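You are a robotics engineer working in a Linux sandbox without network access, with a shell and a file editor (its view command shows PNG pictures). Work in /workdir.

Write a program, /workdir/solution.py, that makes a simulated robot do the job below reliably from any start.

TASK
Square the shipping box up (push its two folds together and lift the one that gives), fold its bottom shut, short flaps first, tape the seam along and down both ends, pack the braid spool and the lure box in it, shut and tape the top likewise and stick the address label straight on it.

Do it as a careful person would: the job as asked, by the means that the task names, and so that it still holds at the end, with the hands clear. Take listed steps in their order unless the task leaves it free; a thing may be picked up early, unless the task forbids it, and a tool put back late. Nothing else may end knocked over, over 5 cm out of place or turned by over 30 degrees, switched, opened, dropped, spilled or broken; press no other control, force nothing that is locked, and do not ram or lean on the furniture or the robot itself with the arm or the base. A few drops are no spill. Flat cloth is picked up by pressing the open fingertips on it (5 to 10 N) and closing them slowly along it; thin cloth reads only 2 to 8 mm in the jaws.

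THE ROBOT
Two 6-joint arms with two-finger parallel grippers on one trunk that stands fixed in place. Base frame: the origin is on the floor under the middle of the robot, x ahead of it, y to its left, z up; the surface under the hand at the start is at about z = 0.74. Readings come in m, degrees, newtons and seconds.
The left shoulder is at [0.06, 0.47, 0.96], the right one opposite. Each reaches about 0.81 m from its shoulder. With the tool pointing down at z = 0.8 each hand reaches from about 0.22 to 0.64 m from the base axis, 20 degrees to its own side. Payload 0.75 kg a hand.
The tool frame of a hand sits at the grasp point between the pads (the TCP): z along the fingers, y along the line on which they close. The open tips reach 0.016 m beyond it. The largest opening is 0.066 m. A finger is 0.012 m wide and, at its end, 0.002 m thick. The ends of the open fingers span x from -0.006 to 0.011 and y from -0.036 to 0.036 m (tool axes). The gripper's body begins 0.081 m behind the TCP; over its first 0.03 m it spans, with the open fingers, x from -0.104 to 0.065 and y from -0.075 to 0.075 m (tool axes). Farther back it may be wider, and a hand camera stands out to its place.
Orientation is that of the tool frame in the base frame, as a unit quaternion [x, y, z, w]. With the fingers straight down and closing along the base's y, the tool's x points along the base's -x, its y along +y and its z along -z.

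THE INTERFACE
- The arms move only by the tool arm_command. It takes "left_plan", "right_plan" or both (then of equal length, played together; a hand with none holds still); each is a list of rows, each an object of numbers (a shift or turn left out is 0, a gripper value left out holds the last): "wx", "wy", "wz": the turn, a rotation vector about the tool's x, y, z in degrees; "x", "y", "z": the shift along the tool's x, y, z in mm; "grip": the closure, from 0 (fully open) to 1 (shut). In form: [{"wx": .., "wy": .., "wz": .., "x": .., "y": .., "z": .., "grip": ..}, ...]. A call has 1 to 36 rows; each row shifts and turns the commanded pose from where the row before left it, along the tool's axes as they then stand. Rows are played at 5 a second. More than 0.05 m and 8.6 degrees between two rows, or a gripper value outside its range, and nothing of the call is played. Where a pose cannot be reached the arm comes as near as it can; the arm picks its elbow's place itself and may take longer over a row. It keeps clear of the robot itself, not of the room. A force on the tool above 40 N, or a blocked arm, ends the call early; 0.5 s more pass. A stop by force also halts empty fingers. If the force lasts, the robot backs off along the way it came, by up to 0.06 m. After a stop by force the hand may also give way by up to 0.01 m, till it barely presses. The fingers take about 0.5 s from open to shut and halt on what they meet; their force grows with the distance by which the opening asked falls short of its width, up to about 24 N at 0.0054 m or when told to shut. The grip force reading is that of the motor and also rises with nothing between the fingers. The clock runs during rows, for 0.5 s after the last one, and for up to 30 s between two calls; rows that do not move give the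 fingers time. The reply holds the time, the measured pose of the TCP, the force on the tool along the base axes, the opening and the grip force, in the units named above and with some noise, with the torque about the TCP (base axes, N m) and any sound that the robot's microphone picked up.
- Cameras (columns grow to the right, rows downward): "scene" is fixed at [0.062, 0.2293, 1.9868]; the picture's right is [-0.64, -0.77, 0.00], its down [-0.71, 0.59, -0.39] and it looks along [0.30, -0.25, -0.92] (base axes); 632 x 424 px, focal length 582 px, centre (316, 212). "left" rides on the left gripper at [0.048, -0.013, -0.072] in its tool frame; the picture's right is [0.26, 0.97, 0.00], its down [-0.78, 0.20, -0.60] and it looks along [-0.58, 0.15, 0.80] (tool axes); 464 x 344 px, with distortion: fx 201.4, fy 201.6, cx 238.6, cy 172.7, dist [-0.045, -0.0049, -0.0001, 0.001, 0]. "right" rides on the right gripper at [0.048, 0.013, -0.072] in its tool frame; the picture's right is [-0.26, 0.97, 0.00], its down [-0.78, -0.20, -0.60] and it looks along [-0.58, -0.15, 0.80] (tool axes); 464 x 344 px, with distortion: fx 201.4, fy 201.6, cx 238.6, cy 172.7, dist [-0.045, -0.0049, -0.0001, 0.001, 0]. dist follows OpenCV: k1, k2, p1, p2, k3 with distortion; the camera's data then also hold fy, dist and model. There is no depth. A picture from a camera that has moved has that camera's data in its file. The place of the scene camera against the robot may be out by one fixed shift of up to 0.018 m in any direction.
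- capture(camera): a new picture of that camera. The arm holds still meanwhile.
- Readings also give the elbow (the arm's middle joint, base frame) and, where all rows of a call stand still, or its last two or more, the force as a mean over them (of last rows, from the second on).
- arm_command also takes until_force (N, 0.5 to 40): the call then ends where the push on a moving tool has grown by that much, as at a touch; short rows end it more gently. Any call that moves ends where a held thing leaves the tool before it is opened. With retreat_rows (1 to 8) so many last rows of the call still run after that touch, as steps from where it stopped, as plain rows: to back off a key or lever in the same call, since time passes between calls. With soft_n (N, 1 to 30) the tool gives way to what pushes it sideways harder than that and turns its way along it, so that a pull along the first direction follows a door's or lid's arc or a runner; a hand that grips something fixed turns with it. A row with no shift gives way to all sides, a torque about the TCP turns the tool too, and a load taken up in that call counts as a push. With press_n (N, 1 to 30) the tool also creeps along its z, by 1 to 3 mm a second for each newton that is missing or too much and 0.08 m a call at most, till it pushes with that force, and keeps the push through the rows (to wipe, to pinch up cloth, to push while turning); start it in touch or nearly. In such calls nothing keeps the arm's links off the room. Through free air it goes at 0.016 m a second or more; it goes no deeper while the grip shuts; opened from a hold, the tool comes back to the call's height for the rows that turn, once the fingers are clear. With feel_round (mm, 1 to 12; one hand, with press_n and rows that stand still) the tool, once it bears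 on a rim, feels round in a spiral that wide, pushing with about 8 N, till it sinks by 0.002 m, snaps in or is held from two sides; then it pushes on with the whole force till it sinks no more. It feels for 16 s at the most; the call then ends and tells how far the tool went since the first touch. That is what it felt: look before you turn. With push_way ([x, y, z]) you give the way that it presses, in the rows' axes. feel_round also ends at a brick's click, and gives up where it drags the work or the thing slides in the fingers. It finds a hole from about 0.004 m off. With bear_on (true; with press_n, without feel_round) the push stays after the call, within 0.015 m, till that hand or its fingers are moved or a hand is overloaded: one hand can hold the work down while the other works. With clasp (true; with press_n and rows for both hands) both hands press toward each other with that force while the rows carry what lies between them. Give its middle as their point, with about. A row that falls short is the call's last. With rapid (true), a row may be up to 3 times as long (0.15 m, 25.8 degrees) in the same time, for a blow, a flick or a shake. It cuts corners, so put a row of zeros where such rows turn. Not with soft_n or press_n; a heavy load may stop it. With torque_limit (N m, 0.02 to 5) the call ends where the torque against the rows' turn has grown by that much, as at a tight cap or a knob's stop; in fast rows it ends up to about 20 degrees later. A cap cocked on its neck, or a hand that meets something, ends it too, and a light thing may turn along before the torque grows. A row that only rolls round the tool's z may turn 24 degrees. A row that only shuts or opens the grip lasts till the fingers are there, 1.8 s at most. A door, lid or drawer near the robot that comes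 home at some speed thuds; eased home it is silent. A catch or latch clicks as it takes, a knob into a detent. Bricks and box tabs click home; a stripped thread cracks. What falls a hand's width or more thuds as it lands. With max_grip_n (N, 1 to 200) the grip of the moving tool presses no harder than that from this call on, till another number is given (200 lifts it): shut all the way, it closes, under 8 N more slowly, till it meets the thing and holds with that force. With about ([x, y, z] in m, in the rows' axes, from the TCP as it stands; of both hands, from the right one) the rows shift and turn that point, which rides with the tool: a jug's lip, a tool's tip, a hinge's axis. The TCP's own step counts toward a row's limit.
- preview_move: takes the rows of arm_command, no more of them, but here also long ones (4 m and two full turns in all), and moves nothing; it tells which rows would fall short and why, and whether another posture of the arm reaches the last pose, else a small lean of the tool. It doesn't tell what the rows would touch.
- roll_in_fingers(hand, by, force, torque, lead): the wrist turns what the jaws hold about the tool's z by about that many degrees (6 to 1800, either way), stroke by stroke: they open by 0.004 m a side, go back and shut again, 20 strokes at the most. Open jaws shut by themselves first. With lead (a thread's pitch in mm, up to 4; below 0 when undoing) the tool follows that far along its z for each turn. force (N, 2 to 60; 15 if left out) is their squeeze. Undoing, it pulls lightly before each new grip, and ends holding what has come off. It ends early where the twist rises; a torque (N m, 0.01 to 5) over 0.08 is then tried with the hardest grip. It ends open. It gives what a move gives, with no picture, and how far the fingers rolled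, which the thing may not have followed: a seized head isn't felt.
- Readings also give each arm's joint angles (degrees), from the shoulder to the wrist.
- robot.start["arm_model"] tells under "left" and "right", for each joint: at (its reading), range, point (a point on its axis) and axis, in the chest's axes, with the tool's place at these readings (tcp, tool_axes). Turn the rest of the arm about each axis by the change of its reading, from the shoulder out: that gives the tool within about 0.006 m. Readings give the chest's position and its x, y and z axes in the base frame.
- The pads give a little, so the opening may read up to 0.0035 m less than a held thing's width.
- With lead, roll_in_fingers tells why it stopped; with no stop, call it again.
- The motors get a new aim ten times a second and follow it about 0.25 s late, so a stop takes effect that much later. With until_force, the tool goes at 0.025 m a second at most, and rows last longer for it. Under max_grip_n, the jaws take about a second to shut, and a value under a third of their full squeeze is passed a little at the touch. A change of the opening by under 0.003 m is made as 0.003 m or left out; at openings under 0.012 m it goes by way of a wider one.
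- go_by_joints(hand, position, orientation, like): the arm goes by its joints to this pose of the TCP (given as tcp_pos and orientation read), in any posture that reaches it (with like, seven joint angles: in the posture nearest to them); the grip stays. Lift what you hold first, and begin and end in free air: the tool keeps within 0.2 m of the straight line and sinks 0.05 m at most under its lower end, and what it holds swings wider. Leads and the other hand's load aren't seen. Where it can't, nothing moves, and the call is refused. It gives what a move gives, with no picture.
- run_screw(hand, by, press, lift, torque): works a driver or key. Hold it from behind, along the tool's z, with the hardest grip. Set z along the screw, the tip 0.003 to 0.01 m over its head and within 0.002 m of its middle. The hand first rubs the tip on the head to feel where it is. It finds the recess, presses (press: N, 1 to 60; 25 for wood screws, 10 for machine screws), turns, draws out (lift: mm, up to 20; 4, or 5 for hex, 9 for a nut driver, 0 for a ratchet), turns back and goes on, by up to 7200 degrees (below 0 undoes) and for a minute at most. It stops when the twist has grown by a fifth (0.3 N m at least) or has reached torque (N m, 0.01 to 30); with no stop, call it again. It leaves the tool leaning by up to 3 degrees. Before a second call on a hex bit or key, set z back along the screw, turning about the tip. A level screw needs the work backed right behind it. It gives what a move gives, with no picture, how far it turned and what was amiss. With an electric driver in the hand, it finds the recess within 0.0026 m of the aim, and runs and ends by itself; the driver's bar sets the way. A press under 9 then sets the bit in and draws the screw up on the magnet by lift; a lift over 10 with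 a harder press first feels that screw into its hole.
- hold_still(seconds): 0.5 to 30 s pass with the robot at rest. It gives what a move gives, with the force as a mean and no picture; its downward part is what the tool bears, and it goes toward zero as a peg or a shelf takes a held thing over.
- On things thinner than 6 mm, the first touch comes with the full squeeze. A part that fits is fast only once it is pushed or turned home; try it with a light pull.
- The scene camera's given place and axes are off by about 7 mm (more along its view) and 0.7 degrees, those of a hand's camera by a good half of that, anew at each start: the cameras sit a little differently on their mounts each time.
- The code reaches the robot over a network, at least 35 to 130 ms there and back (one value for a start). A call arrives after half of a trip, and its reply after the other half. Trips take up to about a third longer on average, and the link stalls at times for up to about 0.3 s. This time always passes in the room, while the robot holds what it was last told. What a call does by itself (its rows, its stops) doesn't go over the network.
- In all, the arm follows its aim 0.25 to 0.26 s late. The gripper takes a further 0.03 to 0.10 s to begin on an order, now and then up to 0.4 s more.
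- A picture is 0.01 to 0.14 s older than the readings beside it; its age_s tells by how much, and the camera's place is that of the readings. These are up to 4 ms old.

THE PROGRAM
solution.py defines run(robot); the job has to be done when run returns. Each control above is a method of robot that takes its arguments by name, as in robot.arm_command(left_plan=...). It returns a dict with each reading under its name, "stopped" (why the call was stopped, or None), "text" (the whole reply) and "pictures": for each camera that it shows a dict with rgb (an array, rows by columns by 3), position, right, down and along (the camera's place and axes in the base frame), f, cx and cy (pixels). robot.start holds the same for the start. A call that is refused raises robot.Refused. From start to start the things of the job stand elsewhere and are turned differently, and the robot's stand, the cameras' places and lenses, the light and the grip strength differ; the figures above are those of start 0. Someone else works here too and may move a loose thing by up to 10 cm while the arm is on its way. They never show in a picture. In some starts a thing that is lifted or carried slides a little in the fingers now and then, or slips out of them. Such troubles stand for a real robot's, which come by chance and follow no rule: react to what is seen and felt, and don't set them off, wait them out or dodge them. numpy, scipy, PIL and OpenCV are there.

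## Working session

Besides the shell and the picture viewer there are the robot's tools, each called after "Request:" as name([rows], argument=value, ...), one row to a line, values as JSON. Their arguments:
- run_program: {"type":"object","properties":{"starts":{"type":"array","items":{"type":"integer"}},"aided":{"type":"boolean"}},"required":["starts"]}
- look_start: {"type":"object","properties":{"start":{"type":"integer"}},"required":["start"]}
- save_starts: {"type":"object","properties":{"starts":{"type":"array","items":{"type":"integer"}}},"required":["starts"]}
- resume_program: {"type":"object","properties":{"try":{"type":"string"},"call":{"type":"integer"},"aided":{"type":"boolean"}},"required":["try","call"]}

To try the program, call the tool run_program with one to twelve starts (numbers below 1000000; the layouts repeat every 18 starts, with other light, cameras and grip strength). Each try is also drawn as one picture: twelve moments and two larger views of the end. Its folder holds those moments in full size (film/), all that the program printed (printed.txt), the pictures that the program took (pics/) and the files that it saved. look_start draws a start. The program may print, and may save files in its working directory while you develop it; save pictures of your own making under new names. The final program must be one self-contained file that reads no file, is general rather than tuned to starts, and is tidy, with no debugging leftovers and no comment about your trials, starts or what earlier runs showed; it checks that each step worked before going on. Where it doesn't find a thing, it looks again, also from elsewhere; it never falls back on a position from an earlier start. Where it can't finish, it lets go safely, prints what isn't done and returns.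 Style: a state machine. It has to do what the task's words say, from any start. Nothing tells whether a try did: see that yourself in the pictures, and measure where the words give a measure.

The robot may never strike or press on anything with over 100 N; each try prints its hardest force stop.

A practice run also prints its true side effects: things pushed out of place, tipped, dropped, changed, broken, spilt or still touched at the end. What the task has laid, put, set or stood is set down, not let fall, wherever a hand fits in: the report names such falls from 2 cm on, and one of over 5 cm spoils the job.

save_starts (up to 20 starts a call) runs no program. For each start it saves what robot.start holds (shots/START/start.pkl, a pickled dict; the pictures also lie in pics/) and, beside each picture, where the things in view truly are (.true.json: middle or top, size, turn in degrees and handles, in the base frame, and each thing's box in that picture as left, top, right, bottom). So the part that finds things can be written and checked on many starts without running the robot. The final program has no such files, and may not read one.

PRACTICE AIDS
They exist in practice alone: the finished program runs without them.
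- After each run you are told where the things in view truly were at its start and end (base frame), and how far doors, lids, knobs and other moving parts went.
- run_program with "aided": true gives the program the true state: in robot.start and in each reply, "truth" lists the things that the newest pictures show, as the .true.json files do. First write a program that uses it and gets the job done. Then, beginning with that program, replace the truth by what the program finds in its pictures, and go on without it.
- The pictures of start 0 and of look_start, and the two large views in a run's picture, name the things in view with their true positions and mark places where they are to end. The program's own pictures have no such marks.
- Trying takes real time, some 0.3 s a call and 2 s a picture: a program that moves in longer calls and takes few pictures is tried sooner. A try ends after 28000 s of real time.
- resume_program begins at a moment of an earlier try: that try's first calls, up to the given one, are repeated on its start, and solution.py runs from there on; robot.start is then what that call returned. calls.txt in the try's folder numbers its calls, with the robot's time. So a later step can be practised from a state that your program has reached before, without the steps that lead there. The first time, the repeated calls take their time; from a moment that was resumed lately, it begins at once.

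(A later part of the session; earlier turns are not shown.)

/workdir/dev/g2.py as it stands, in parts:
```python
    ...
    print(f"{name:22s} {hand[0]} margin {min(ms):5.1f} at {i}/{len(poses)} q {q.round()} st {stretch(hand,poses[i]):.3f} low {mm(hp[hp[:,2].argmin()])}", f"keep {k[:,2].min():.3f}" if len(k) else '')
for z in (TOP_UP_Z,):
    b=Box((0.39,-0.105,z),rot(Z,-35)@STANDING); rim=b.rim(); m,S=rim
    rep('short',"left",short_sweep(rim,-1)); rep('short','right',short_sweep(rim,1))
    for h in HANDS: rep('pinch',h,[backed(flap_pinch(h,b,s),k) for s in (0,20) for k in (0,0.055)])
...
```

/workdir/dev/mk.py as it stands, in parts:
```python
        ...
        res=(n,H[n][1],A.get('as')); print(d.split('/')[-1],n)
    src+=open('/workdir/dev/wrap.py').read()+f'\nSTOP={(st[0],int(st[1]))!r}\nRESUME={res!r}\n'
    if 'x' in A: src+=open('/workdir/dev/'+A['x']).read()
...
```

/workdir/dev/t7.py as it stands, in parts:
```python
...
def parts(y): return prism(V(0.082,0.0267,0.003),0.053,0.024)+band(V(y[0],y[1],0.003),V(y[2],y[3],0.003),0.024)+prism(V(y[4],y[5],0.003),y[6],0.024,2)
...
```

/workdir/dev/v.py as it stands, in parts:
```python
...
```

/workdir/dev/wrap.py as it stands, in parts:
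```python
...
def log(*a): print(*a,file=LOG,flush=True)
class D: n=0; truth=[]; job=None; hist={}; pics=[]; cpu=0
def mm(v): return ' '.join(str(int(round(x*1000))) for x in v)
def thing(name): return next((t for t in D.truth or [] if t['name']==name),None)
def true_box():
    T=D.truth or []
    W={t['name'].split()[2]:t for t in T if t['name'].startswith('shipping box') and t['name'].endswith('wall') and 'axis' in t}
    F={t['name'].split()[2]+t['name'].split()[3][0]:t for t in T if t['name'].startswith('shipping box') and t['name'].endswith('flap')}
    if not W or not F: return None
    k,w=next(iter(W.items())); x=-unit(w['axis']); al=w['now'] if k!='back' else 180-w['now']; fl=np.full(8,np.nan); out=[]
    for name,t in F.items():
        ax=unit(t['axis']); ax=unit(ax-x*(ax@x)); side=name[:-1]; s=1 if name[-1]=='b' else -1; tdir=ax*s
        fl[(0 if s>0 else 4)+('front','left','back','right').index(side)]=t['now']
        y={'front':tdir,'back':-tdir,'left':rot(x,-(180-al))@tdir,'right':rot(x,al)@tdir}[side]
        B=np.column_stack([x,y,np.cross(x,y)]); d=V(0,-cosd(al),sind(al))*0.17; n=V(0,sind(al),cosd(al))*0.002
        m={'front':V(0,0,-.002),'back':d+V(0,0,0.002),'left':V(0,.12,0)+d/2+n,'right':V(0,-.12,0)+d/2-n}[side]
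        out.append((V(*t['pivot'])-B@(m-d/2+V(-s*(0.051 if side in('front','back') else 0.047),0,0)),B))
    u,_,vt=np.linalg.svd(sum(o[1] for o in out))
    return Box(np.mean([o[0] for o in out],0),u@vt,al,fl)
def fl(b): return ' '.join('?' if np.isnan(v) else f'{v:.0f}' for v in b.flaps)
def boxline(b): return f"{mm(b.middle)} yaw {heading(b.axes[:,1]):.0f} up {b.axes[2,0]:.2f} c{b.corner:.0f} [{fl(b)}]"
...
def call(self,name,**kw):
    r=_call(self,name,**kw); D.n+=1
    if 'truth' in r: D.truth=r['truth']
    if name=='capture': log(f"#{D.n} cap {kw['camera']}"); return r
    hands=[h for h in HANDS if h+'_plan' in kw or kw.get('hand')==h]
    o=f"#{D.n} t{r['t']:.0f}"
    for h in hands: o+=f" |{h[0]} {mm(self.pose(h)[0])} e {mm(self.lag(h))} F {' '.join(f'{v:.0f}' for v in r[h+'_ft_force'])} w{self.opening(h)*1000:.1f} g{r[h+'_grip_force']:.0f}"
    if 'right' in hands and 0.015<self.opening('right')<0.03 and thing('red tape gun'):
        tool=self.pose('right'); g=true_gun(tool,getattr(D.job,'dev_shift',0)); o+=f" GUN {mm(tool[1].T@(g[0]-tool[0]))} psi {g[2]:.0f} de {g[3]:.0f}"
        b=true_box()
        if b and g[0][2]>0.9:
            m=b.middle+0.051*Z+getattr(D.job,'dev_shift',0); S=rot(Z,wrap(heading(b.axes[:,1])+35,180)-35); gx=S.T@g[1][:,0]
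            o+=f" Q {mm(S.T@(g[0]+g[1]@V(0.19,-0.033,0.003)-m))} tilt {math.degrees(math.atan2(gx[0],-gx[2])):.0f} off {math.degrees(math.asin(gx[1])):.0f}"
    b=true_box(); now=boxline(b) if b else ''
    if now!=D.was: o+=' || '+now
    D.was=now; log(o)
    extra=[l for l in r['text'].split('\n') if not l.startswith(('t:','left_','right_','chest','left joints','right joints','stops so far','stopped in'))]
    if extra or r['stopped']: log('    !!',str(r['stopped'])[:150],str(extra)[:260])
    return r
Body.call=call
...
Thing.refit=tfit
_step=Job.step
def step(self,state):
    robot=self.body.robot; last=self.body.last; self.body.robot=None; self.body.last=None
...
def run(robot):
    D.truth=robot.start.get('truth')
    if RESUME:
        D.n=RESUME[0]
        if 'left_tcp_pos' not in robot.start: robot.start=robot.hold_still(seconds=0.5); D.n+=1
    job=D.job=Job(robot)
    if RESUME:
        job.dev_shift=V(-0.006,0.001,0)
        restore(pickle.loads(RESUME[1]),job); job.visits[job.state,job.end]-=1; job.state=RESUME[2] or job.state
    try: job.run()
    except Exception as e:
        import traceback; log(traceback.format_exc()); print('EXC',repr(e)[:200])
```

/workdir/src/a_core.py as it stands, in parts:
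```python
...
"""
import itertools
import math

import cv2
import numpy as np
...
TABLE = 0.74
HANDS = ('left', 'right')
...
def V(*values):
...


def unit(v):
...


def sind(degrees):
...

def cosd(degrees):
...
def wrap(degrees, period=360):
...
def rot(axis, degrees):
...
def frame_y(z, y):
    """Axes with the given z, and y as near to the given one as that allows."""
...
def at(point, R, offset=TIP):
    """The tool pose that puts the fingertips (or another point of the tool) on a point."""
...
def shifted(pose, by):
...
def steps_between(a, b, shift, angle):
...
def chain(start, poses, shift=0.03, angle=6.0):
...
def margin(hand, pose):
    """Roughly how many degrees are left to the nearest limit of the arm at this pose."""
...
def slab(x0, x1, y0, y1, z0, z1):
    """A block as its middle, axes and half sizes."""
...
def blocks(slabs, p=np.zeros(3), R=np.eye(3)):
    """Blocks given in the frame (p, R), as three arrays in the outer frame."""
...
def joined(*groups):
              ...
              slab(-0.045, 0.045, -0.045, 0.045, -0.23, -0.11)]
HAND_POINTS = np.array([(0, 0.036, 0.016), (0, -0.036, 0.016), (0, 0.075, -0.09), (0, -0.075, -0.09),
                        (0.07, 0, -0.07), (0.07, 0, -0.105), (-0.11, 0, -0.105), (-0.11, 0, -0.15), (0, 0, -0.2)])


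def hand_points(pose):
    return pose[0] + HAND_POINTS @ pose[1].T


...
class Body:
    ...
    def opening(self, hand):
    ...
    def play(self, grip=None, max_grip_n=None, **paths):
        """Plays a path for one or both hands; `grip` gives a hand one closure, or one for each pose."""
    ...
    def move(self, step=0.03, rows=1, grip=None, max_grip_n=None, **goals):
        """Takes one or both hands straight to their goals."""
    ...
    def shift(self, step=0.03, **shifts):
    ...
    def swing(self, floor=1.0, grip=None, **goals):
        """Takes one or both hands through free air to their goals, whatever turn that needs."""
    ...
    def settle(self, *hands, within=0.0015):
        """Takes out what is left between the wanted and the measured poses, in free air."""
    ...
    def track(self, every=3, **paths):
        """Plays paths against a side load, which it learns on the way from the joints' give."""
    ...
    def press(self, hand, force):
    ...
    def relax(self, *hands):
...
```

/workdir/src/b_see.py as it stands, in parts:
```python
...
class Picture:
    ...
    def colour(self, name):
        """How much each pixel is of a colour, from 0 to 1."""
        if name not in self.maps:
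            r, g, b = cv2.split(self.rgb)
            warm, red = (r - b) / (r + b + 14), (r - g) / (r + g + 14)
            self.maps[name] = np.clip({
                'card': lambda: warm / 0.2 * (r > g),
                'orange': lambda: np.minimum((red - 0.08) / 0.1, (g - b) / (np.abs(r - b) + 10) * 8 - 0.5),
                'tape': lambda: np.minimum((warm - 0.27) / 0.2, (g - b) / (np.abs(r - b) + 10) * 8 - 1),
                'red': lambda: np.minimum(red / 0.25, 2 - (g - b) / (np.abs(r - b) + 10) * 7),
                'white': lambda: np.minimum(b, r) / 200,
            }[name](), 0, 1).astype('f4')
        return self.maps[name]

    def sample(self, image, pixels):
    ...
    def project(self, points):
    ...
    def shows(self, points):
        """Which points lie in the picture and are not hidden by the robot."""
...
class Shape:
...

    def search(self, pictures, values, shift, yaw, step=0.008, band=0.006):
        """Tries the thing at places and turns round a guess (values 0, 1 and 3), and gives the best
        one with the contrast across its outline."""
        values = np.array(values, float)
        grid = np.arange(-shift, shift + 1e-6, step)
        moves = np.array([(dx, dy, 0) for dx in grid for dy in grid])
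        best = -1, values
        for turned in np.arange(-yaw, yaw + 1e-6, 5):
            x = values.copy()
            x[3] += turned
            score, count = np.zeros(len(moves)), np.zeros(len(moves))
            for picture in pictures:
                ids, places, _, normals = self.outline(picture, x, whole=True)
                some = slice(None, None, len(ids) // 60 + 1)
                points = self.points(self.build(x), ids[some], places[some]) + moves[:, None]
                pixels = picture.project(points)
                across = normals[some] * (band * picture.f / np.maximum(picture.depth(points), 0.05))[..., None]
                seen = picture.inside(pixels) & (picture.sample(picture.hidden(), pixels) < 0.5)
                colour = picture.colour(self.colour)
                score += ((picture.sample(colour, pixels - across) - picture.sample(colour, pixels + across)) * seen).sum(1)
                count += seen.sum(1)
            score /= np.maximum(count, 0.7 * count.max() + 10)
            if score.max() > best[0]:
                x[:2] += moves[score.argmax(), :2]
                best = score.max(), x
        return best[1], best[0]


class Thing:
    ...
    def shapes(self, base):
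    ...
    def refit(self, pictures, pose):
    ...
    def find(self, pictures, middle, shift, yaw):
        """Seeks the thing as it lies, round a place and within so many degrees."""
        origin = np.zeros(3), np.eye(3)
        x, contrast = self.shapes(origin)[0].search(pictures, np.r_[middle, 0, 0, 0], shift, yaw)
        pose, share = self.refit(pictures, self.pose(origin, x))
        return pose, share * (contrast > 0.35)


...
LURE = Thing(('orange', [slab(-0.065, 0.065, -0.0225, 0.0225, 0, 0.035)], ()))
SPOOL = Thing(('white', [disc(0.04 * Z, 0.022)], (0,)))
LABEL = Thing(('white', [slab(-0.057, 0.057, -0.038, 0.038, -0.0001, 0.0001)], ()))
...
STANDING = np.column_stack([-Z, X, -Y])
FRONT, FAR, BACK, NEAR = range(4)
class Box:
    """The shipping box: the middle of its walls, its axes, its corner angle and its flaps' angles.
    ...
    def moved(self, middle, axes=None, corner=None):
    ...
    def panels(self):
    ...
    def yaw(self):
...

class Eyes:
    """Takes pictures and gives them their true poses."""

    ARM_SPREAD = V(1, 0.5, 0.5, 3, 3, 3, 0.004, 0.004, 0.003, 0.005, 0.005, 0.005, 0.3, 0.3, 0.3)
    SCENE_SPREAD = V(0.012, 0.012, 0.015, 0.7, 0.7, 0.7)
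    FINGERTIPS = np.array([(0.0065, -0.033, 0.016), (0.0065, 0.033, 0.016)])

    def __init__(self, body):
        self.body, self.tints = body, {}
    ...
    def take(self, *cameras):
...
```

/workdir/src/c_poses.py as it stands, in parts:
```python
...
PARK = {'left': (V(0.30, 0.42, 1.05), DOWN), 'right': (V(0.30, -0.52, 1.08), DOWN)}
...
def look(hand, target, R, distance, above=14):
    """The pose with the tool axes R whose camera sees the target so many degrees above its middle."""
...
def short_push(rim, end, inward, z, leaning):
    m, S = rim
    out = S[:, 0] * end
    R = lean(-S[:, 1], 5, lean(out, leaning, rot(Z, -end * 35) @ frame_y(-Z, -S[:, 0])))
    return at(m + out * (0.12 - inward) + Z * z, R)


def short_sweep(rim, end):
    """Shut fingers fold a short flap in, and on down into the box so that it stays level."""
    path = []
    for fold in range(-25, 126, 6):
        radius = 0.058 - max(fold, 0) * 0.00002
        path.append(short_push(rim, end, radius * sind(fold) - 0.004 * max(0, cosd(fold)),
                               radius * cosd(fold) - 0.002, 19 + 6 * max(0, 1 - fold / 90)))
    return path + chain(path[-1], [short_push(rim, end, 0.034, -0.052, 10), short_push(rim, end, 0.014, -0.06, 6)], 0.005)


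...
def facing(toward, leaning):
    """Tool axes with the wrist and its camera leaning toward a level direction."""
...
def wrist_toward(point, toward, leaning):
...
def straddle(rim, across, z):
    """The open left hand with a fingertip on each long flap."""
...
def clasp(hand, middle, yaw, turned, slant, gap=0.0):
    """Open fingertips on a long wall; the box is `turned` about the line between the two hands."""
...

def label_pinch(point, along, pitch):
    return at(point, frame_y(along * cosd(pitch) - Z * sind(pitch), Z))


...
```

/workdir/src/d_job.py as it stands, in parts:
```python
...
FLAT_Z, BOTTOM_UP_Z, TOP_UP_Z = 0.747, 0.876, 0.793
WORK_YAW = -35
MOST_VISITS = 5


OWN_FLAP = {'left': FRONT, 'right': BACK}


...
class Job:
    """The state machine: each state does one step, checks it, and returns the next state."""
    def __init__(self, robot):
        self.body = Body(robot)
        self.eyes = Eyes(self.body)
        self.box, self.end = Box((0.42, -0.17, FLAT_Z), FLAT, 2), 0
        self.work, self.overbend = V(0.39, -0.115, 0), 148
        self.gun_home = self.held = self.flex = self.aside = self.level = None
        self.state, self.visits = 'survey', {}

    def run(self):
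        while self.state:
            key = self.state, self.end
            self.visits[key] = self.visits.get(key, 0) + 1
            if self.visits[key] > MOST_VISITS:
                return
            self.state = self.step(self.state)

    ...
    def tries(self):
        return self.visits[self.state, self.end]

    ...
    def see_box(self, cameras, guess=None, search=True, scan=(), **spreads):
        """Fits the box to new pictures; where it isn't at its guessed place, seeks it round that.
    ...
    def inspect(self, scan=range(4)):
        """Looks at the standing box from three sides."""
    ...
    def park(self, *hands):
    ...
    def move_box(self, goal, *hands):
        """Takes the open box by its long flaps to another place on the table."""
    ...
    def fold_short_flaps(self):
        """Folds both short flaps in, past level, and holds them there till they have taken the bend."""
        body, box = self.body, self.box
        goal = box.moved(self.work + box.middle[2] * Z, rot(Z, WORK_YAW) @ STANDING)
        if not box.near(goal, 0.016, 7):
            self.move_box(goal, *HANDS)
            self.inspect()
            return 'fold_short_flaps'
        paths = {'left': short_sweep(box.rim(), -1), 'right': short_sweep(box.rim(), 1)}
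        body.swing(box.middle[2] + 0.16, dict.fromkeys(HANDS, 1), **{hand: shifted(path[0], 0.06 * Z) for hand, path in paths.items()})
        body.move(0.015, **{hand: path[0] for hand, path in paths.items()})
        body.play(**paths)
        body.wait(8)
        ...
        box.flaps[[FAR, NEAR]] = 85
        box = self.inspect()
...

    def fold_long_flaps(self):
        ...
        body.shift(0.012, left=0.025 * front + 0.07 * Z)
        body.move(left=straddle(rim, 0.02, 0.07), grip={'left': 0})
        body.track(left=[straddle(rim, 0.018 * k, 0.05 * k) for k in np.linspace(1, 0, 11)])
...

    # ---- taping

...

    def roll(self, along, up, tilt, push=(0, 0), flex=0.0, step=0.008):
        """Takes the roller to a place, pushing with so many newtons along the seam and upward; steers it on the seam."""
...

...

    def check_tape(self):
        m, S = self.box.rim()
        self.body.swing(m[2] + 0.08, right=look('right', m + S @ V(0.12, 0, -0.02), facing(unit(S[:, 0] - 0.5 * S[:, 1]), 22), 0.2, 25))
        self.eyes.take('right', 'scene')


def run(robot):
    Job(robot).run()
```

```bash
cd /workdir && python3 - <<'E'
s=open('src/a_core.py').read()
s=s.replace('''HAND_POINTS = np.array([(0, 0.036, 0.016), (0, -0.036, 0.016), (0, 0.075, -0.09), (0, -0.075, -0.09),
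                        (0.07, 0, -0.07), (0.07, 0, -0.105), (-0.11, 0, -0.105), (-0.11, 0, -0.15), (0, 0, -0.2)])


def hand_points(pose):
    return pose[0] + HAND_POINTS @ pose[1].T
''','''HAND_POINTS = np.array([(x, side * y, z) for side in (1, -1) for x, y, z in (
    (0, 0.036, 0.016), (0, 0.046, -0.012), (0, 0.066, -0.05), (0, 0.075, -0.09), (0.065, 0.025, -0.065),
    (0.065, 0.025, -0.11), (-0.11, 0.025, -0.105), (-0.11, 0.025, -0.15), (0, 0.04, -0.2))])


def hand_points(pose):
    return pose[0] + HAND_POINTS @ pose[1].T


def clearance(pose, solids):
    """How far the open hand stays from some blocks."""
    middles, axes, halves = solids
    return (np.abs((hand_points(pose) - middles[:, None]) @ axes) - halves[:, None]).max(2).min()
''')
s=s.replace("import itertools\nimport math\n","import itertools\nimport math\nfrom collections import namedtuple\n")
open('src/a_core.py','w').write(s)

s=open('src/b_see.py').read()
s=s.replace("x, contrast = self.shapes(origin)[0].search(pictures, np.r_[middle, 0, 0, 0], shift, yaw)",
 "x, contrast = self.shapes(origin)[0].search(pictures, np.r_[middle, 0, 0, 0], shift, yaw, 0.008 if yaw else 0.005)")
s=s.replace("step=0.008, band=0.006):","step=0.008):").replace("(band * picture.f /","(0.75 * step * picture.f /")
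s=s.replace("""                'card': lambda: warm / 0.2 * (r > g),""","""                'warm': lambda: warm,
                'card': lambda: warm / 0.2 * (r > g),""")
s=s.replace('''class Eyes:''','''def tape_shown(pictures, rim, along, down):
    """Whether the picture with the best view shows tape on the seam, or so far down an end of the box."""
    m, S = rim
    points = m + np.array([(along, across, 0.002 - down) for across in (-0.05, -0.008, 0.008, 0.05)]) @ S.T
    outward = S[:, 0] * np.sign(along) if down else Z

    def view(picture):
        ray = picture.pose[0] - points[1]
        return picture.f * (ray @ outward) / (ray @ ray)
    seeing = [picture for picture in pictures if view(picture) > 60 and picture.shows(points).all()]
    if not seeing:
        return None
    picture = max(seeing, key=view)
    return picture.sample(picture.colour('warm'), picture.project(points)) @ V(-0.5, 0.5, 0.5, -0.5) > 0.06


class Eyes:''')
open('src/b_see.py','w').write(s)

s=open('src/c_poses.py').read()
s=s.replace("rot(Z, -end * 35) @ frame_y(-Z, -S[:, 0])","rot(Z, -35 if end > 0 else 25) @ frame_y(-Z, -S[:, 0])")
s=s.replace('''def label_pinch(point, along, pitch):
    return at(point, frame_y(along * cosd(pitch) - Z * sind(pitch), Z))
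''','''def end_look(hand, rim):
    """A hand's camera looks at its end of the box."""
    m, S = rim
    if hand == 'left':
        return look(hand, m + S @ V(-0.12, 0, -0.02), facing(S @ unit(V(-1, 0.3, 0)), 25), 0.24, 20)
    return look(hand, m + S @ V(0.12, 0, -0.02), facing(S @ unit(V(1, -0.5, 0)), 22), 0.2, 25)


def label_pinch(point, along, pitch, slant):
    """The fingers above and below the label's end, which runs on `along` and downward by `pitch`."""
    return at(point, frame_y(along * cosd(pitch) - Z * sind(pitch), Z) @ rot(Y, slant))


def roomiest(choices, pose_of, solids):
    """The choice whose pose of the left hand has the most room, to the blocks and to the arm's limits."""
    def room(choice):
        pose = pose_of(choice)
        limits = min(margin('left', pose), margin('left', shifted(pose, 0.15 * Z)))
        return min(1000 * clearance(pose, solids), 2 * limits, 25) + 0.05 * limits
    return max(choices, key=room)
''')
open('src/c_poses.py','w').write(s)

s=open('src/d_job.py').read()
s=s.replace('''MOST_VISITS = 5


OWN_FLAP = {'left': FRONT, 'right': BACK}
''','''PACK_PLACE = V(0.36, -0.09, TOP_UP_Z)
LABEL_Z = 0.815
MOST_VISITS = 5
OWN_FLAP = {'left': FRONT, 'right': BACK}

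# An item is gripped so far from its middle, and set down so far along the box with the hand turned so far.
Item = namedtuple('Item', 'name thing width symmetry offset along turned')
ITEMS = (Item('braid spool', SPOOL, 0.056, 15, 0.003, 0.034, 25), Item('lure box', LURE, 0.045, 180, 0.03, -0.038, 0))
''')
s=s.replace("        self.state, self.visits = 'survey', {}","        self.packed, self.offset, self.slant = 0, 0.0, 0.0\n        self.state, self.visits = 'survey', {}")
s=s.replace("key = self.state, self.end\n","key = self.state, self.end + self.packed\n").replace("return self.visits[self.state, self.end]","return self.visits[self.state, self.end + self.packed]")
a=s.index("        body.move(left=straddle(rim, 0.02, 0.07), grip={'left': 0})"); b=s.index("    # ---- taping")
s=s[:a]+'''        self.straddle_flaps(0.02)
        body.shift(right=0.05 * (Z - front))
        body.swing(rim[0][2] + 0.06, {'right': 0}, right=PARK['right'])
        box.flaps[:4] = 90
        box = self.see_box(['scene'], scan=[BACK], place=0.01, yaw=4, flaps=(0, 0, 4, 0))
        return 'fetch_gun'

    def straddle_flaps(self, across):
        """The open left hand comes down on both long flaps."""
        body, rim = self.body, self.box.rim()
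        body.swing(rim[0][2] + 0.06, {'left': 0}, left=straddle(rim, across, 0.07))
        body.track(left=[straddle(rim, 0.9 * across * k, 0.05 * k) for k in np.linspace(1, 0, 11)])
        body.move(rows=3, left=straddle(rim, 0, -0.01))

'''+s[b:]
a=s.index("    def check_tape(self):"); b=s.index("def run(robot):")
s=s[:a]+'''    def check_tape(self):
        rim = self.box.rim()
        self.body.swing(rim[0][2] + 0.1, dict.fromkeys(HANDS, 0), **{hand: end_look(hand, rim) for hand in HANDS})
        box = self.see_box(['scene', *HANDS], scan=[FRONT, BACK], place=0.015, yaw=5, flaps=(4, 0, 4, 0))
        places = [(along, 0) for along in np.linspace(-0.1, 0.1, 6)]
        places += itertools.product((-0.122, 0.122), (0.014, 0.03, 0.047)[:3 if self.tries() == 1 else 2])
        if all([tape_shown(self.pictures, box.rim(), *place) for place in places]):
            box.flaps[:4] = 90
            return 'pick_label' if self.end else 'turn_over'
        return None

    # ---- packing

    def turn_over(self):
        """Clasps the box between the two hands, lifts it, turns it over and sets it down on its bottom."""
        body, box = self.body, self.box
        low, high, end = box.middle - 0.011 * Z, V(0.38, -0.04, 0.99), PACK_PLACE + 0.011 * Z
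        keys = np.array([(*low, box.yaw(), 0, 45), (*low + 0.04 * Z, box.yaw(), 0, 38), (*high, 0, 0, 0), (*high, 0, -90, 0),
                         (*high, 0, -180, 0), (*end + V(0, -0.035, 0.1), 0, -180, -35), (*end + V(0, -0.035, 0.012), 0, -180, -45),
                         (*end + 0.008 * Z, 0, -180, -45), (*end - 0.004 * Z, 0, -180, -45)])

        def hands(key, gap=0.0, up=0.0):
            return {hand: shifted(clasp(hand, key[:3], *key[3:], gap), up * Z) for hand in HANDS}
        body.swing(1.0, dict.fromkeys(HANDS, 0), **hands(keys[0], 0.03, 0.09))
        if not self.see_box(['scene'], place=0.01, yaw=3).near(box, 0.012, 5):
            return 'turn_over'
        body.move(**hands(keys[0], 0.025))
        body.move(0.006, **hands(keys[0]))
        for first, last in zip([keys[0], *keys], keys):
            for hand, side in zip(HANDS, (-1, 1)):
                body.press(hand, 6 * side * rot(Z, last[3]) @ Y)
            path = [hands(key) for key in np.linspace(first, last, 11)[1:]]
            body.play(**{hand: [poses[hand] for poses in path] for hand in HANDS})
        body.relax(*HANDS)
        body.move(rows=8, **hands(keys[-1]))
        body.move(0.008, **hands(keys[-1], 0.015, 0.005))
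        body.move(**hands(keys[-1], 0.04, 0.15))
        self.box, self.end = Box(PACK_PLACE, STANDING, 180 - box.corner, [0] * 4 + [90] * 4), 1
        return 'place_box'

    def place_box(self):
        box = self.inspect()
        goal = box.moved(PACK_PLACE, STANDING)
        if box.near(goal, 0.016, 8):
            self.park('right')
            return 'pick_item'
        self.move_box(goal, *HANDS)
        return 'place_box'

    def look_left(self):
        """Pictures of the table's left part, from another place at each try."""
        target = (V(0.42, 0.16, 0.76), V(0.36, 0.26, 0.76), V(0.40, 0.06, 0.76))[(self.tries() - 1) % 3]
        self.body.swing(0.97, {'left': 0}, left=look('left', target, facing(unit(V(-0.5, 1, 0)), 8), 0.36, 18))
        pictures = self.eyes.take('left', 'scene')
        for picture in pictures:
            picture.screens = joined(picture.screens, self.box.panels())
        return pictures

    def pick_item(self):
        body, item = self.body, ITEMS[self.packed]
        pictures = self.look_left()
        (p, R), share = item.thing.find(pictures, V(0.38, 0.16, TABLE), 0.25, 90 * (item.thing is LURE))
        if share < 0.5:
            return 'pick_item'
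        solids = [tuple(column[::3] for column in self.box.panels())]
        label, share = LABEL.find(pictures, V(0.57, 0.15, LABEL_Z), 0.2, 40)
        if share > 0.4:
            solids.append(blocks([slab(-0.057, 0, -0.038, 0.038, -0.03, 0), slab(-0.034, 0.085, -0.06, 0.06, -0.075, 0)], *label))
        if item.thing is SPOOL:
            lure, share = LURE.find(pictures, V(0.38, 0.16, TABLE), 0.25, 90)
            if share > 0.4:
                solids.append(blocks(LURE.parts[0][1], *lure))

        def grip(turned):
            toward = rot(Z, turned) @ R[:, 0]
            return wrist_toward(p - item.offset * toward + 0.015 * Z, toward, 25)
        turned = roomiest(range(0, 360, item.symmetry), grip, joined(*solids))
        body.swing(0.95, left=shifted(grip(turned), 0.2 * Z))
        body.move(left=shifted(grip(turned), 0.075 * Z))
        body.settle('left')
        near, share = item.thing.refit(self.eyes.take('left'), (p, R))
        if share < 0.5 or steps_between((p, R), near, 0.015, 10) > 1:
            body.shift(left=0.125 * Z)
            return 'pick_item'
        p, R = near
        body.move(left=shifted(grip(turned), 0.045 * Z))
        body.settle('left')
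        body.move(0.01, left=grip(turned))
        body.grip(12, left=1)
        if not self.holds(item):
            body.grip(left=0)
        body.press('left', Z)
        body.shift(0.02, left=0.22 * Z)
        self.offset = item.offset
        return 'place_item' if self.holds(item) else 'pick_item'

    def holds(self, item):
        return -0.014 < self.body.opening('left') - item.width < 0.004

    def place_item(self):
        body, item = self.body, ITEMS[self.packed]

        def over(z, leaning=25, across=-0.03):
            S = self.box.rim()[1]
            return wrist_toward(self.box.middle + S @ V(item.along, across, z - TOP_UP_Z), rot(Z, item.turned) @ S[:, 1], leaning)
        body.swing(0.96, left=over(0.975, 32, 0.06))
        self.see_box(['scene', 'left'], place=0.01, yaw=3)
        body.move(left=over(0.97, 35))
        body.move(0.015, left=over(0.9, 28))
        self.eyes.take('left')
        body.track(2, left=[over(z) for z in np.linspace(0.88, 0.764, 10)])
        body.relax('left')
        body.grip(200, left=1 - min(item.width + 0.011, 0.066) / 0.066)
        body.move(0.015, left=over(0.88))
        body.move(left=over(0.96, 30, 0), grip={'left': 0})
        pictures = self.eyes.take('left', 'scene')
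        self.packed += 1
        return 'pick_item' if self.packed < len(ITEMS) else 'shut_top'

    def shut_top(self):
        self.inspect()
        return 'fold_short_flaps'

    # ---- labelling

    def pick_label(self):
        return None


'''+s[b:]
s=s.replace("short_sweep(box.rim(), -1), 'right': short_sweep(box.rim(), 1)}","short_sweep(box.rim(), -1, self.end), 'right': short_sweep(box.rim(), 1, self.end)}")
open('src/d_job.py','w').write(s)
s=open('src/c_poses.py').read()
s=s.replace("def short_sweep(rim, end):","def short_sweep(rim, end, packed):")
s=s.replace('''    return path + chain(path[-1], [short_push(rim, end, 0.034, -0.052, 10), short_push(rim, end, 0.014, -0.06, 6)], 0.005)''','''    if packed:
        return path
    return path + chain(path[-1], [short_push(rim, end, 0.034, -0.052, 10), short_push(rim, end, 0.014, -0.06, 6)], 0.005)''')
open('src/c_poses.py','w').write(s)

w=open('dev/wrap.py').read()
w=w.replace("    return Box(np.mean([o[0] for o in out],0),u@vt,al,fl)\n","""    b=Box(np.mean([o[0] for o in out],0),u@vt,al,fl)
    return Box(b.middle,b.axes@rot(Z,180),180-al,fl[[4,7,6,5,0,3,2,1]]) if b.axes[2,0]>0.5 else b
""")
w=w.replace("job.visits[job.state,job.end]-=1","job.visits[job.state,job.end+job.packed]-=1")
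w=w.replace("_step=Job.step\n","""_ts=tape_shown
def tape_shown(p,rim,a,d):
    r=_ts(p,rim,a,d)
    if not r: log('      TAPE missing',round(a*1000),round(d*1000),r)
    return r
_step=Job.step
""")
w=w.replace("    b=true_box(); now=boxline(b) if b else ''\n","""    b=true_box(); now=boxline(b) if b else ''
    if D.job and D.job.state in('pick_item','place_item','pick_label','stick_label','turn_over'):
        for k in (['address label'] if 'label' in D.job.state else ['braid spool','lure box']):
            t=thing(k); v=t and f" {k[:1].upper()} {mm(t['centre'])} y{t['yaw']:.0f} t{t['tilt']:.0f}"
            if v and v!=D.__dict__.get(k): o+=v; setattr(D,k,v)
""")
open('dev/wrap.py','w').write(w)
E
cd dev; sed -i 's/short_sweep(rim,-1)/short_sweep(rim,-1,0)/; s/short_sweep(rim,1)/short_sweep(rim,1,0)/; s/for z in (TOP_UP_Z,):/for z in (TOP_UP_Z,BOTTOM_UP_Z):/' g2.py; python3 g2.py | grep '^short'; cd ..; python3 dev/mk.py from=83:0:check_tape stop=fetch_gun:1
```

```text
short                  l margin   7.7 at 0/35 q [ -75.   26.   86.   26.   52. -167.] st 0.481 low 338 -51 789 keep 0.924
short                  r margin   6.6 at 0/35 q [22. 48. 47. 25. 95.  1.] st 0.576 low 489 -199 779 
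short                  l margin   5.7 at 19/35 q [ -68.   45.   46.   15.   76. -149.] st 0.579 low 338 -51 872 keep 1.007
short                  r margin  -0.6 at 0/35 q [ 22.  50.  27.  27. 111.   9.] st 0.600 low 489 -199 862 
083_start0 221
```

Request:
resume_program(try="083_start0", call=221, aided=true)

```text
start 0: the program ran to its end; ended at 510 s after 17 calls; force stops 1, the hardest at 41 N; side effects: order carton right is still touched; order carton right bottom is still touched; picture: runs/085_start0/film.png
truly, at the start (base frame, m): shipping box middle [0.4, -0.09, 0.742], turned -90.0 degrees; braid spool middle [0.358, 0.067, 0.76], turned -87.0 degrees; shipping box inside top [0.355, -0.09, 0.828], turned -90.0 degrees; lure box middle [0.29, 0.14, 0.757], turned -87.0 degrees; address label middle [0.52, 0.14, 0.815], turned -90.0 degrees; shipping box front bottom flap middle [0.306, -0.09, 0.742], turned to 0.0 degrees (shut 90.0, open 0.0); shipping box left bottom flap middle [0.31, -0.055, 0.749], turned to 0.0 degrees (shut 90.0, open 0.0); shipping box back bottom flap middle [0.306, -0.26, 0.752], turned to 0.0 degrees (shut 90.0, open 0.0); shipping box left wall middle [0.4, -0.055, 0.749], turned to 2.0 degrees (shut 90.0, open 0.0); shipping box back wall middle [0.4, -0.26, 0.752], turned to 178.0 degrees (shut 90.0, open 0.0); shipping box front top flap middle [0.494, -0.09, 0.742], turned to 0.0 degrees (shut 90.0, open 0.0); shipping box left top flap middle [0.49, -0.055, 0.749], turned to 0.0 degrees (shut 90.0, open 0.0); shipping box back top flap middle [0.494, -0.26, 0.752], turned to 0.0 degrees (shut 90.0, open 0.0); label feeder middle [0.546, 0.14, 0.777], turned -90.0 degrees; red tape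 gun middle [0.414, -0.491, 0.769], turned 10.0 degrees; leaflet middle [0.734, -0.175, 0.873], turned -90.0 degrees
truly, at the end (base frame, m): shipping box middle [0.419, -0.034, 0.884], turned -135.0 degrees; braid spool middle [0.358, 0.075, 0.76], turned -92.0 degrees; shipping box inside top [0.479, -0.097, 0.927], turned -135.0 degrees; lure box middle [0.29, 0.14, 0.757], turned -87.0 degrees; address label middle [0.52, 0.14, 0.815], turned -90.0 degrees; shipping box right bottom flap middle [0.424, -0.152, 0.922], turned to 93.3 degrees (shut 90.0, open 0.0); shipping box right wall middle [0.395, -0.181, 0.875], turned to 90.6 degrees (shut 90.0, open 0.0); shipping box front bottom flap middle [0.448, -0.067, 0.934], turned to 90.2 degrees (shut 90.0, open 0.0); shipping box front top flap middle [0.421, -0.027, 0.791], turned to -2.2 degrees (shut 90.0, open 0.0); shipping box back bottom flap middle [0.511, -0.127, 0.933], turned to 90.2 degrees (shut 90.0, open 0.0); shipping box right top flap middle [0.398, -0.175, 0.785], turned to 0.0 degrees (shut 90.0, open 0.0); shipping box back wall middle [0.543, -0.155, 0.881], turned to 89.4 degrees (shut 90.0, open 0.0); shipping box left bottom flap middle [0.535, -0.042, 0.934], turned to 90.0 degrees (shut 90.0, open 0.0); shipping box left wall middle [0.567, -0.008, 0.89], turned to 90.6 degrees (shut 90.0, open 0.0); label feeder middle [0.546, 0.14, 0.777], turned -90.0 degrees; red tape gun middle [0.419, -0.491, 0.769], turned 10.0 degrees
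truly, parts that move: shipping box front bottom flap turns from 90 (shut) to 0 (open) degrees: 0 at the start, 0 to 90.3 on the way, 90.2 at the end; shipping box left bottom flap turns from 90 (shut) to 0 (open) degrees: 0 at the start, 0 to 90 on the way, 90 at the end; shipping box back bottom flap turns from 90 (shut) to 0 (open) degrees: 0 at the start, 0 to 90.3 on the way, 90.2 at the end; shipping box left wall turns from 90 (shut) to 0 (open) degrees: 2 at the start, 2 to 90.6 on the way, 90.6 at the end; shipping box back wall turns from 90 (shut) to 0 (open) degrees: 178 at the start, 89.4 to 178 on the way, 89.4 at the end; shipping box front top flap turns from 90 (shut) to 0 (open) degrees: 0 at the start, -15.8 to 1.5 on the way, -2.2 at the end; shipping box left top flap turns from 90 (shut) to 0 (open) degrees: 0 at the start, -0.1 to 0.2 on the way, 0.2 at the end; shipping box back top flap turns from 90 (shut) to 0 (open) degrees: 0 at the start, -0.3 to 16.8 on the way, 14.3 at the end
EXC Blocked('stopped in row 3 (right hand): the force on the tool passed its limit at 41 N (the readings are from after the stop); the commanded pose is now the measured one')
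```

```bash
cd /workdir && C=200 dev/G 85 0 . 400 | grep '==\|seen\|TAPE\|thing\|Error\|!!\|heard' | cut -c1-150 | head -60
```

```text
== check_tape end 0 at call 221 cpu 0
   seen 390 -97 876 yaw -33 c89 [90 90 90 90] ERR -6 0 0 [0.  0.  0.1] c1 < 0.70 0.89>
== turn_over end 0 at call 226 cpu 2
   seen 390 -97 876 yaw -34 c89 [90 90 90 90] ERR -5 1 0 [ 0.   0.  -0.4] c1 < 0.97>
    !! stopped in row 3 (right hand): the force on the tool passed its limit at 41 N (the readings are from after the stop); the commanded pose is now
```

```bash
cd /workdir && C=210 dev/G 85 0 turn_over 22 | sed 's/ w6[0-9.]* g[0-9]*//g'; cut -c1-200 runs/085_start0/calls.txt | tail -3
```

```text
== turn_over end 0 at call 226 cpu 2
#227 t480 |l 464 17 965 e 4 1 1 F -9 6 0 |r 389 -171 1010 e 67 40 46 F 8 3 0 B 358 68 760 y-87 t0 L 290 140 757 y-87 t0 || 395 -98 876 yaw -33 c88 [90 90 90 90]
#228 t486 |l 464 17 965 e 4 1 1 F -9 5 -1 |r 319 -210 965 e -3 1 1 F 6 3 -1
   seen 390 -97 876 yaw -34 c89 [90 90 90 90] ERR -5 1 0 [ 0.   0.  -0.4] c1 < 0.97>
#230 t488 |l 459 11 875 e 1 -1 1 F 2 -0 3 |r 324 -208 874 e -1 -1 -1 F 2 -1 2
#231 t489 |l 449 -5 871 e 5 5 -3 F -9 9 2 |r 337 -187 873 e -1 -1 -2 F -6 -5 1 || 398 -94 877 yaw -33 c88 [90 90 90 90]
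#232 t492 |l 449 -6 869 e 5 4 -5 F 5 12 0 |r 338 -187 873 e 0 -1 -2 F -8 -13 3 || 398 -94 878 yaw -33 c88 [90 90 90 90]
#233 t495 |l 447 -7 904 e 2 3 -8 F 6 10 -3 |r 333 -187 910 e -4 -1 -3 F -0 -8 -2 || 397 -96 876 yaw -33 c88 [90 90 90 90]
#234 t497 |l 363 49 982 e -17 -14 -8 F 4 1 -3 |r 380 -141 989 e 0 2 -1 F -3 -8 2 B 358 75 760 y-92 t0 || 377 -42 921 yaw 27 c88 [90 90 90 90]
#235 t502 |l 362 49 986 e -18 -14 -4 F 3 -1 -4 |r 366 -130 993 e -14 13 3 F -7 -11 8 || 436 -56 876 yaw 30 c88 [90 90 90 90]
#236 t506 |l 362 49 985 e -18 -14 -5 F 4 -3 -3 |r 367 -128 990 e -13 15 0 F -1 -1 0 || 475 -68 876 yaw 42 c91 [90 90 90 90]
#237 t509 |l 336 -36 916 e -21 -14 4 F -5 6 0 |r 365 -201 950 e 0 28 38 F -6 0 32 || 480 -99 884 yaw 45 c91 [90 90 90 92]
#238 t510 |l 336 -37 902 e -20 -14 75 F 4 -6 -3 |r 366 -197 953 e 0 31 127 F 0 1 3 || 481 -94 883 yaw 45 c91 [90 90 90 93]
    !! stopped in row 3 (right hand): the force on the tool passed its limit at 41 N (the readings are from after the stop); the commanded pose is now the me []
Traceback (most recent call last):
  File "solution.py", line 1735, in run
    try: job.run()
         ~~~~~~~^^
  File "solution.py", line 1054, in run
    self.state = self.step(self.state)
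                 ~~~~~~~~~^^^^^^^^^^^^
236 506.4 s arm_command
237 509.0 s arm_command
238 510.1 s arm_command
```

```bash
cd /workdir && grep -v ' cap ' runs/061_start4/log.txt | cut -c1-190 | sed -n 5,24p; grep -n "def exert" -A8 runs/061_start4/solution.py | cut -c1-200; grep -n "wrench" runs/061_start4/solution.py | cut -c1-220 | head
```

```text
#188  r 319 -241 955 e 1 1 1 F 4 0 -1 w66 |q 15 -7 139 75 52 97 r 0 -1 0
#189  l 458 1 893 e 4 1 24 F -13 12 20 w66 |q -32 64 49 -76 82 -64 r -1 0 0
#189  r 325 -232 873 e 2 1 -1 F 2 0 3 w66 |q 17 9 142 92 49 73 r 0 0 0
#190 settle l 458 0 892 e 4 0 23 F -15 12 27 w66 |q -32 64 49 -76 82 -64 r -1 -1 0
#190 settle r 323 -232 876 e 0 1 2 F 4 1 -4 w66 |q 17 9 142 92 49 73 r 0 0 0
#191 settle l 458 0 893 e 4 0 23 F -6 3 2 w66 |q -32 64 49 -76 82 -64 r -1 0 0
#191 settle r 323 -233 872 e -1 0 -2 F 0 -1 -4 w66 |q 17 9 142 92 49 73 r 0 0 0
    !! stopped in row 2 (left hand): the force on the tool passed its limit at 40 N (the readings are from after the stop); the commanded pose is now the mea []
#192  l 467 -11 892 e 28 15 23 F -12 18 27 w66 |q -35 64 48 -77 79 -65 r -1 -2 3
#192  r 341 -208 880 e 2 -1 6 F -5 -3 2 w66 |q 21 12 137 94 47 75 r 0 -1 -1
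    BOX[0.437, -0.039, 0.876] y150 t90 babof=90 fbof=90 lbof=90 lw=88 rbof=90 rw=88
#193  l 453 -26 891 e 14 0 22 F 0 17 22 w66 |q -35 64 48 -77 79 -65 r -2 -5 0
#193  r 341 -202 883 e 3 5 9 F -4 -3 2 w66 |q 21 12 137 94 47 75 r 1 -1 0
    BOX[0.439, -0.034, 0.876] y151 t90 babof=90 fbof=90 lbof=90 lw=88 rbof=90 rw=88
#195  l 442 -27 893 e 3 -1 -16 F 15 3 -2 w66 |q -35 61 48 -78 81 -68 r 0 -2 0
#195  r 336 -207 918 e -1 0 5 F 0 -6 -2 w66 |q 21 5 139 96 48 78 r 0 0 0
    BOX[0.429, -0.035, 0.876] y150 t90 babof=90 fbof=90 lbof=90 lw=88 rbof=90 rw=88
#197  l 389 66 969 e 9 3 -21 F 7 9 -4 w66 |q -33 24 113 -115 68 -33 r 2 -1 2
#197  r 380 -146 996 e 0 -3 7 F -6 -13 1 w66 |q 22 19 122 107 77 67 r 0 -1 0
    BOX[0.386, 0.053, 0.956] y-178 t92 babof=90 fbof=90 lbof=90 lw=88 rbof=90 rw=88
177:    def exert(s,h,*loads):
178-        """loads: (force, offset from the TCP)"""
179-        s.arm[h].wr_to=sum((np.r_[f,np.cross(r,f)] for f,r in loads),np.zeros(6))
180-    def felt(s,h):
181-        """wrench the hand exerts, from the joints' give"""
182-        a=s.arm[h]; q=ik(h,*s.pose(h),a.q); J=jac(h,a.q); tau=J.T@a.wr+KP*np.radians(a.q-q+a.load)
183-        return np.linalg.solve(J@np.diag(1/KP)@J.T+np.diag([0,0,0,1,1,1])*1e-2,J@(tau/KP))
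184-    def relax(s,*hs):
185-        for h in hs or HANDS: s.arm[h].load_to=np.zeros(6)
181:        """wrench the hand exerts, from the joints' give"""
```

View /workdir/runs/085_start0/film.png

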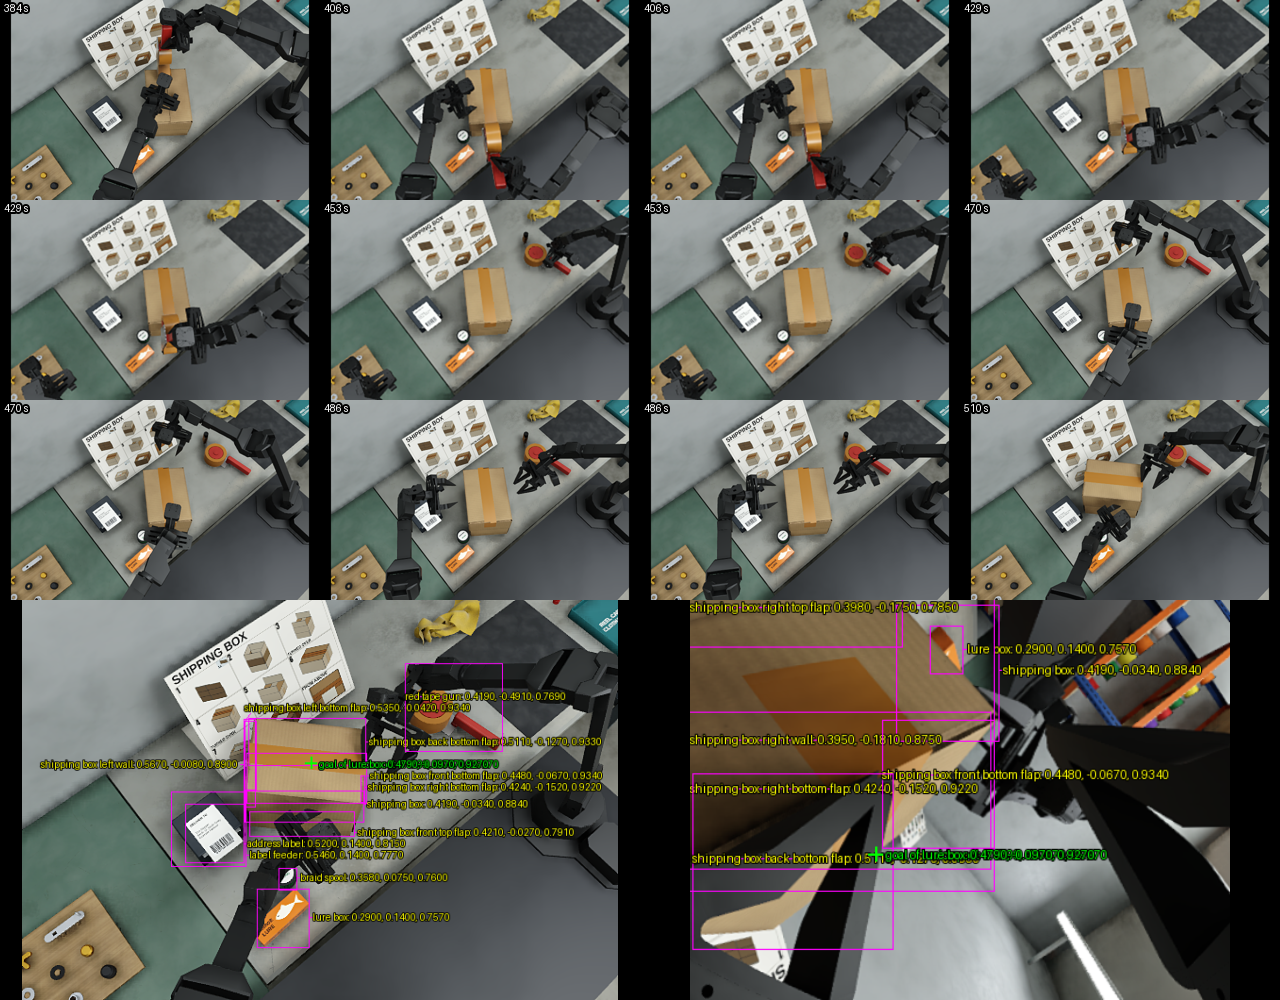

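```bash
cd /workdir && cat > dev/x1.py <<'E'
def exp(self):
    body=self.body; first=True
    for force,sl,sr in ((6,45,45),(11,45,45),(6,36,20),(6,45,20),(6,36,45)):
        box=self.box if first else self.see_box(['scene'],place=0.01,yaw=3)
        log('VARIANT',force,sl,sr)
        def hands(gap=0.0,up=0.0): return {h:shifted(clasp(h,box.middle-0.011*Z,box.yaw(),0,s,gap),up*Z) for h,s in zip(HANDS,(sl,sr))}
        if first: body.swing(1.0,dict.fromkeys(HANDS,0),**hands(0.03,0.09))
        body.move(**hands(0.025)); body.move(0.006,**hands())
        for hand,side in zip(HANDS,(-1,1)): body.press(hand,force*side*rot(Z,box.yaw())@Y)
        body.move(rows=12,**hands())
        if first: self.eyes.take(*HANDS)
        body.move(0.004,**hands(0,0.012)); body.move(0.004,**hands(0,0.03)); body.move(rows=10,**hands(0,0.03))
        if first: self.eyes.take(*HANDS)
        body.move(0.004,**hands()); body.relax(*HANDS); body.move(rows=12,**hands()); body.move(0.01,**hands(0.025)); first=False
Job.exp=exp
E
python3 dev/mk.py from=85:0:turn_over as=exp x=x1.py
```

```text
085_start0 226
```

Request:
resume_program(try="085_start0", call=226, aided=true)

```text
start 0: the program ran to its end; ended at 507 s after 19 calls; force stops 0; side effects: order carton is still touched; order carton back is still touched; picture: runs/086_start0/film.png
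truly, at the start (base frame, m): shipping box middle [0.4, -0.09, 0.742], turned -90.0 degrees; braid spool middle [0.358, 0.067, 0.76], turned -87.0 degrees; shipping box inside top [0.355, -0.09, 0.828], turned -90.0 degrees; lure box middle [0.29, 0.14, 0.757], turned -87.0 degrees; address label middle [0.52, 0.14, 0.815], turned -90.0 degrees; shipping box front bottom flap middle [0.306, -0.09, 0.742], turned to 0.0 degrees (shut 90.0, open 0.0); shipping box left bottom flap middle [0.31, -0.055, 0.749], turned to 0.0 degrees (shut 90.0, open 0.0); shipping box back bottom flap middle [0.306, -0.26, 0.752], turned to 0.0 degrees (shut 90.0, open 0.0); shipping box left wall middle [0.4, -0.055, 0.749], turned to 2.0 degrees (shut 90.0, open 0.0); shipping box back wall middle [0.4, -0.26, 0.752], turned to 178.0 degrees (shut 90.0, open 0.0); shipping box front top flap middle [0.494, -0.09, 0.742], turned to 0.0 degrees (shut 90.0, open 0.0); shipping box left top flap middle [0.49, -0.055, 0.749], turned to 0.0 degrees (shut 90.0, open 0.0); shipping box back top flap middle [0.494, -0.26, 0.752], turned to 0.0 degrees (shut 90.0, open 0.0); label feeder middle [0.546, 0.14, 0.777], turned -90.0 degrees; red tape gun middle [0.414, -0.491, 0.769], turned 10.0 degrees; leaflet middle [0.734, -0.175, 0.873], turned -90.0 degrees
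truly, at the end (base frame, m): shipping box middle [0.45, -0.021, 0.876], turned 147.0 degrees; braid spool middle [0.36, 0.071, 0.76], turned -86.0 degrees; shipping box inside top [0.403, -0.094, 0.921], turned 147.0 degrees; lure box middle [0.29, 0.14, 0.757], turned -87.0 degrees; address label middle [0.52, 0.14, 0.815], turned -90.0 degrees; shipping box back wall middle [0.35, -0.163, 0.876], turned to 92.3 degrees (shut 90.0, open 0.0); shipping box front bottom flap middle [0.427, -0.057, 0.927], turned to 90.2 degrees (shut 90.0, open 0.0); shipping box back bottom flap middle [0.373, -0.126, 0.927], turned to 90.2 degrees (shut 90.0, open 0.0); shipping box front top flap middle [0.45, -0.022, 0.783], turned to 1.0 degrees (shut 90.0, open 0.0); shipping box back top flap middle [0.35, -0.163, 0.783], turned to 0.0 degrees (shut 90.0, open 0.0); shipping box left bottom flap middle [0.467, -0.134, 0.923], turned to 90.0 degrees (shut 90.0, open 0.0); shipping box right bottom flap middle [0.333, -0.05, 0.923], turned to 90.0 degrees (shut 90.0, open 0.0); shipping box left wall middle [0.502, -0.159, 0.876], turned to 87.7 degrees (shut 90.0, open 0.0); shipping box right wall middle [0.298, -0.025, 0.876], turned to 87.7 degrees (shut 90.0, open 0.0); shipping box right top flap middle [0.298, -0.025, 0.787], turned to 0.0 degrees (shut 90.0, open 0.0); label feeder middle [0.546, 0.14, 0.777], turned -90.0 degrees
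truly, parts that move: shipping box front bottom flap turns from 90 (shut) to 0 (open) degrees: 0 at the start, 0 to 90.3 on the way, 90.2 at the end; shipping box left bottom flap turns from 90 (shut) to 0 (open) degrees: 0 at the start, 0 to 90 on the way, 90 at the end; shipping box back bottom flap turns from 90 (shut) to 0 (open) degrees: 0 at the start, 0 to 90.2 on the way, 90.2 at the end; shipping box left wall turns from 90 (shut) to 0 (open) degrees: 2 at the start, 2 to 87.7 on the way, 87.7 at the end; shipping box back wall turns from 90 (shut) to 0 (open) degrees: 178 at the start, 92.3 to 178 on the way, 92.3 at the end; shipping box front top flap turns from 90 (shut) to 0 (open) degrees: 0 at the start, 0 to 1.5 on the way, 1 at the end; shipping box left top flap turns from 90 (shut) to 0 (open) degrees: 0 at the start, -0.1 to 0 on the way, -0.1 at the end; shipping box back top flap turns from 90 (shut) to 0 (open) degrees: 0 at the start, 0 to 0.9 on the way, 0 at the end
EXC Blocked('stopped in row 9 (left hand): the arm was blocked (hand on something outside); the commanded pose is now the measured one')
```

```bash
cd /workdir && C=210 dev/G 86 0 VARIANT 100 | sed 's/ w6[0-9.]* g[0-9]*//g; s/ c88.*//' | grep '||\|VARI' | head -40; cd dev; python3 v.py 86 0 226:242 klr s0.7 c4
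```

```text
VARIANT 6 45 45
#227 t478 |l 464 17 964 e 3 1 0 F -8 5 1 |r 390 -171 1011 e 68 40 46 F 6 4 -1 || 395 -98 876 yaw -33
#230 t488 |l 450 -5 871 e 6 4 -3 F -3 5 1 |r 338 -187 874 e 0 -1 -1 F -7 -6 1 || 398 -94 877 yaw -33
#231 t490 |l 448 -6 867 e 4 4 -7 F 3 14 0 |r 337 -187 872 e -1 0 -3 F -7 -13 3 || 398 -95 877 yaw -33
#234 t492 |l 446 -6 878 e 2 3 -8 F 6 9 -4 |r 335 -188 883 e -4 -1 -4 F -6 -8 -5 || 397 -97 876 yaw -33
#239 t498 |l 448 -6 872 e 4 3 -2 F 8 9 2 |r 335 -187 872 e -3 0 -3 F -4 -8 3 || 398 -96 877 yaw -33
#240 t501 |l 448 -5 869 e 4 4 -5 F -4 6 2 |r 334 -186 871 e -4 0 -3 F -1 -2 2 || 398 -95 876 yaw -33
#241 t503 |l 460 13 868 e 2 2 -5 F 4 -4 -0 |r 323 -205 874 e -1 2 0 F 5 3 -2 || 398 -96 876 yaw -33
VARIANT 11 45 45
#244 t505 |l 452 -3 871 e 6 4 -3 F -1 5 -0 |r 340 -185 874 e 0 -1 -1 F -6 -6 1 || 401 -92 877 yaw -33
#245 t507 |l 450 -1 869 e 3 5 -5 F -4 3 0 |r 341 -185 872 e 1 -2 -3 F 1 0 -1 || 400 -92 876 yaw -33
```

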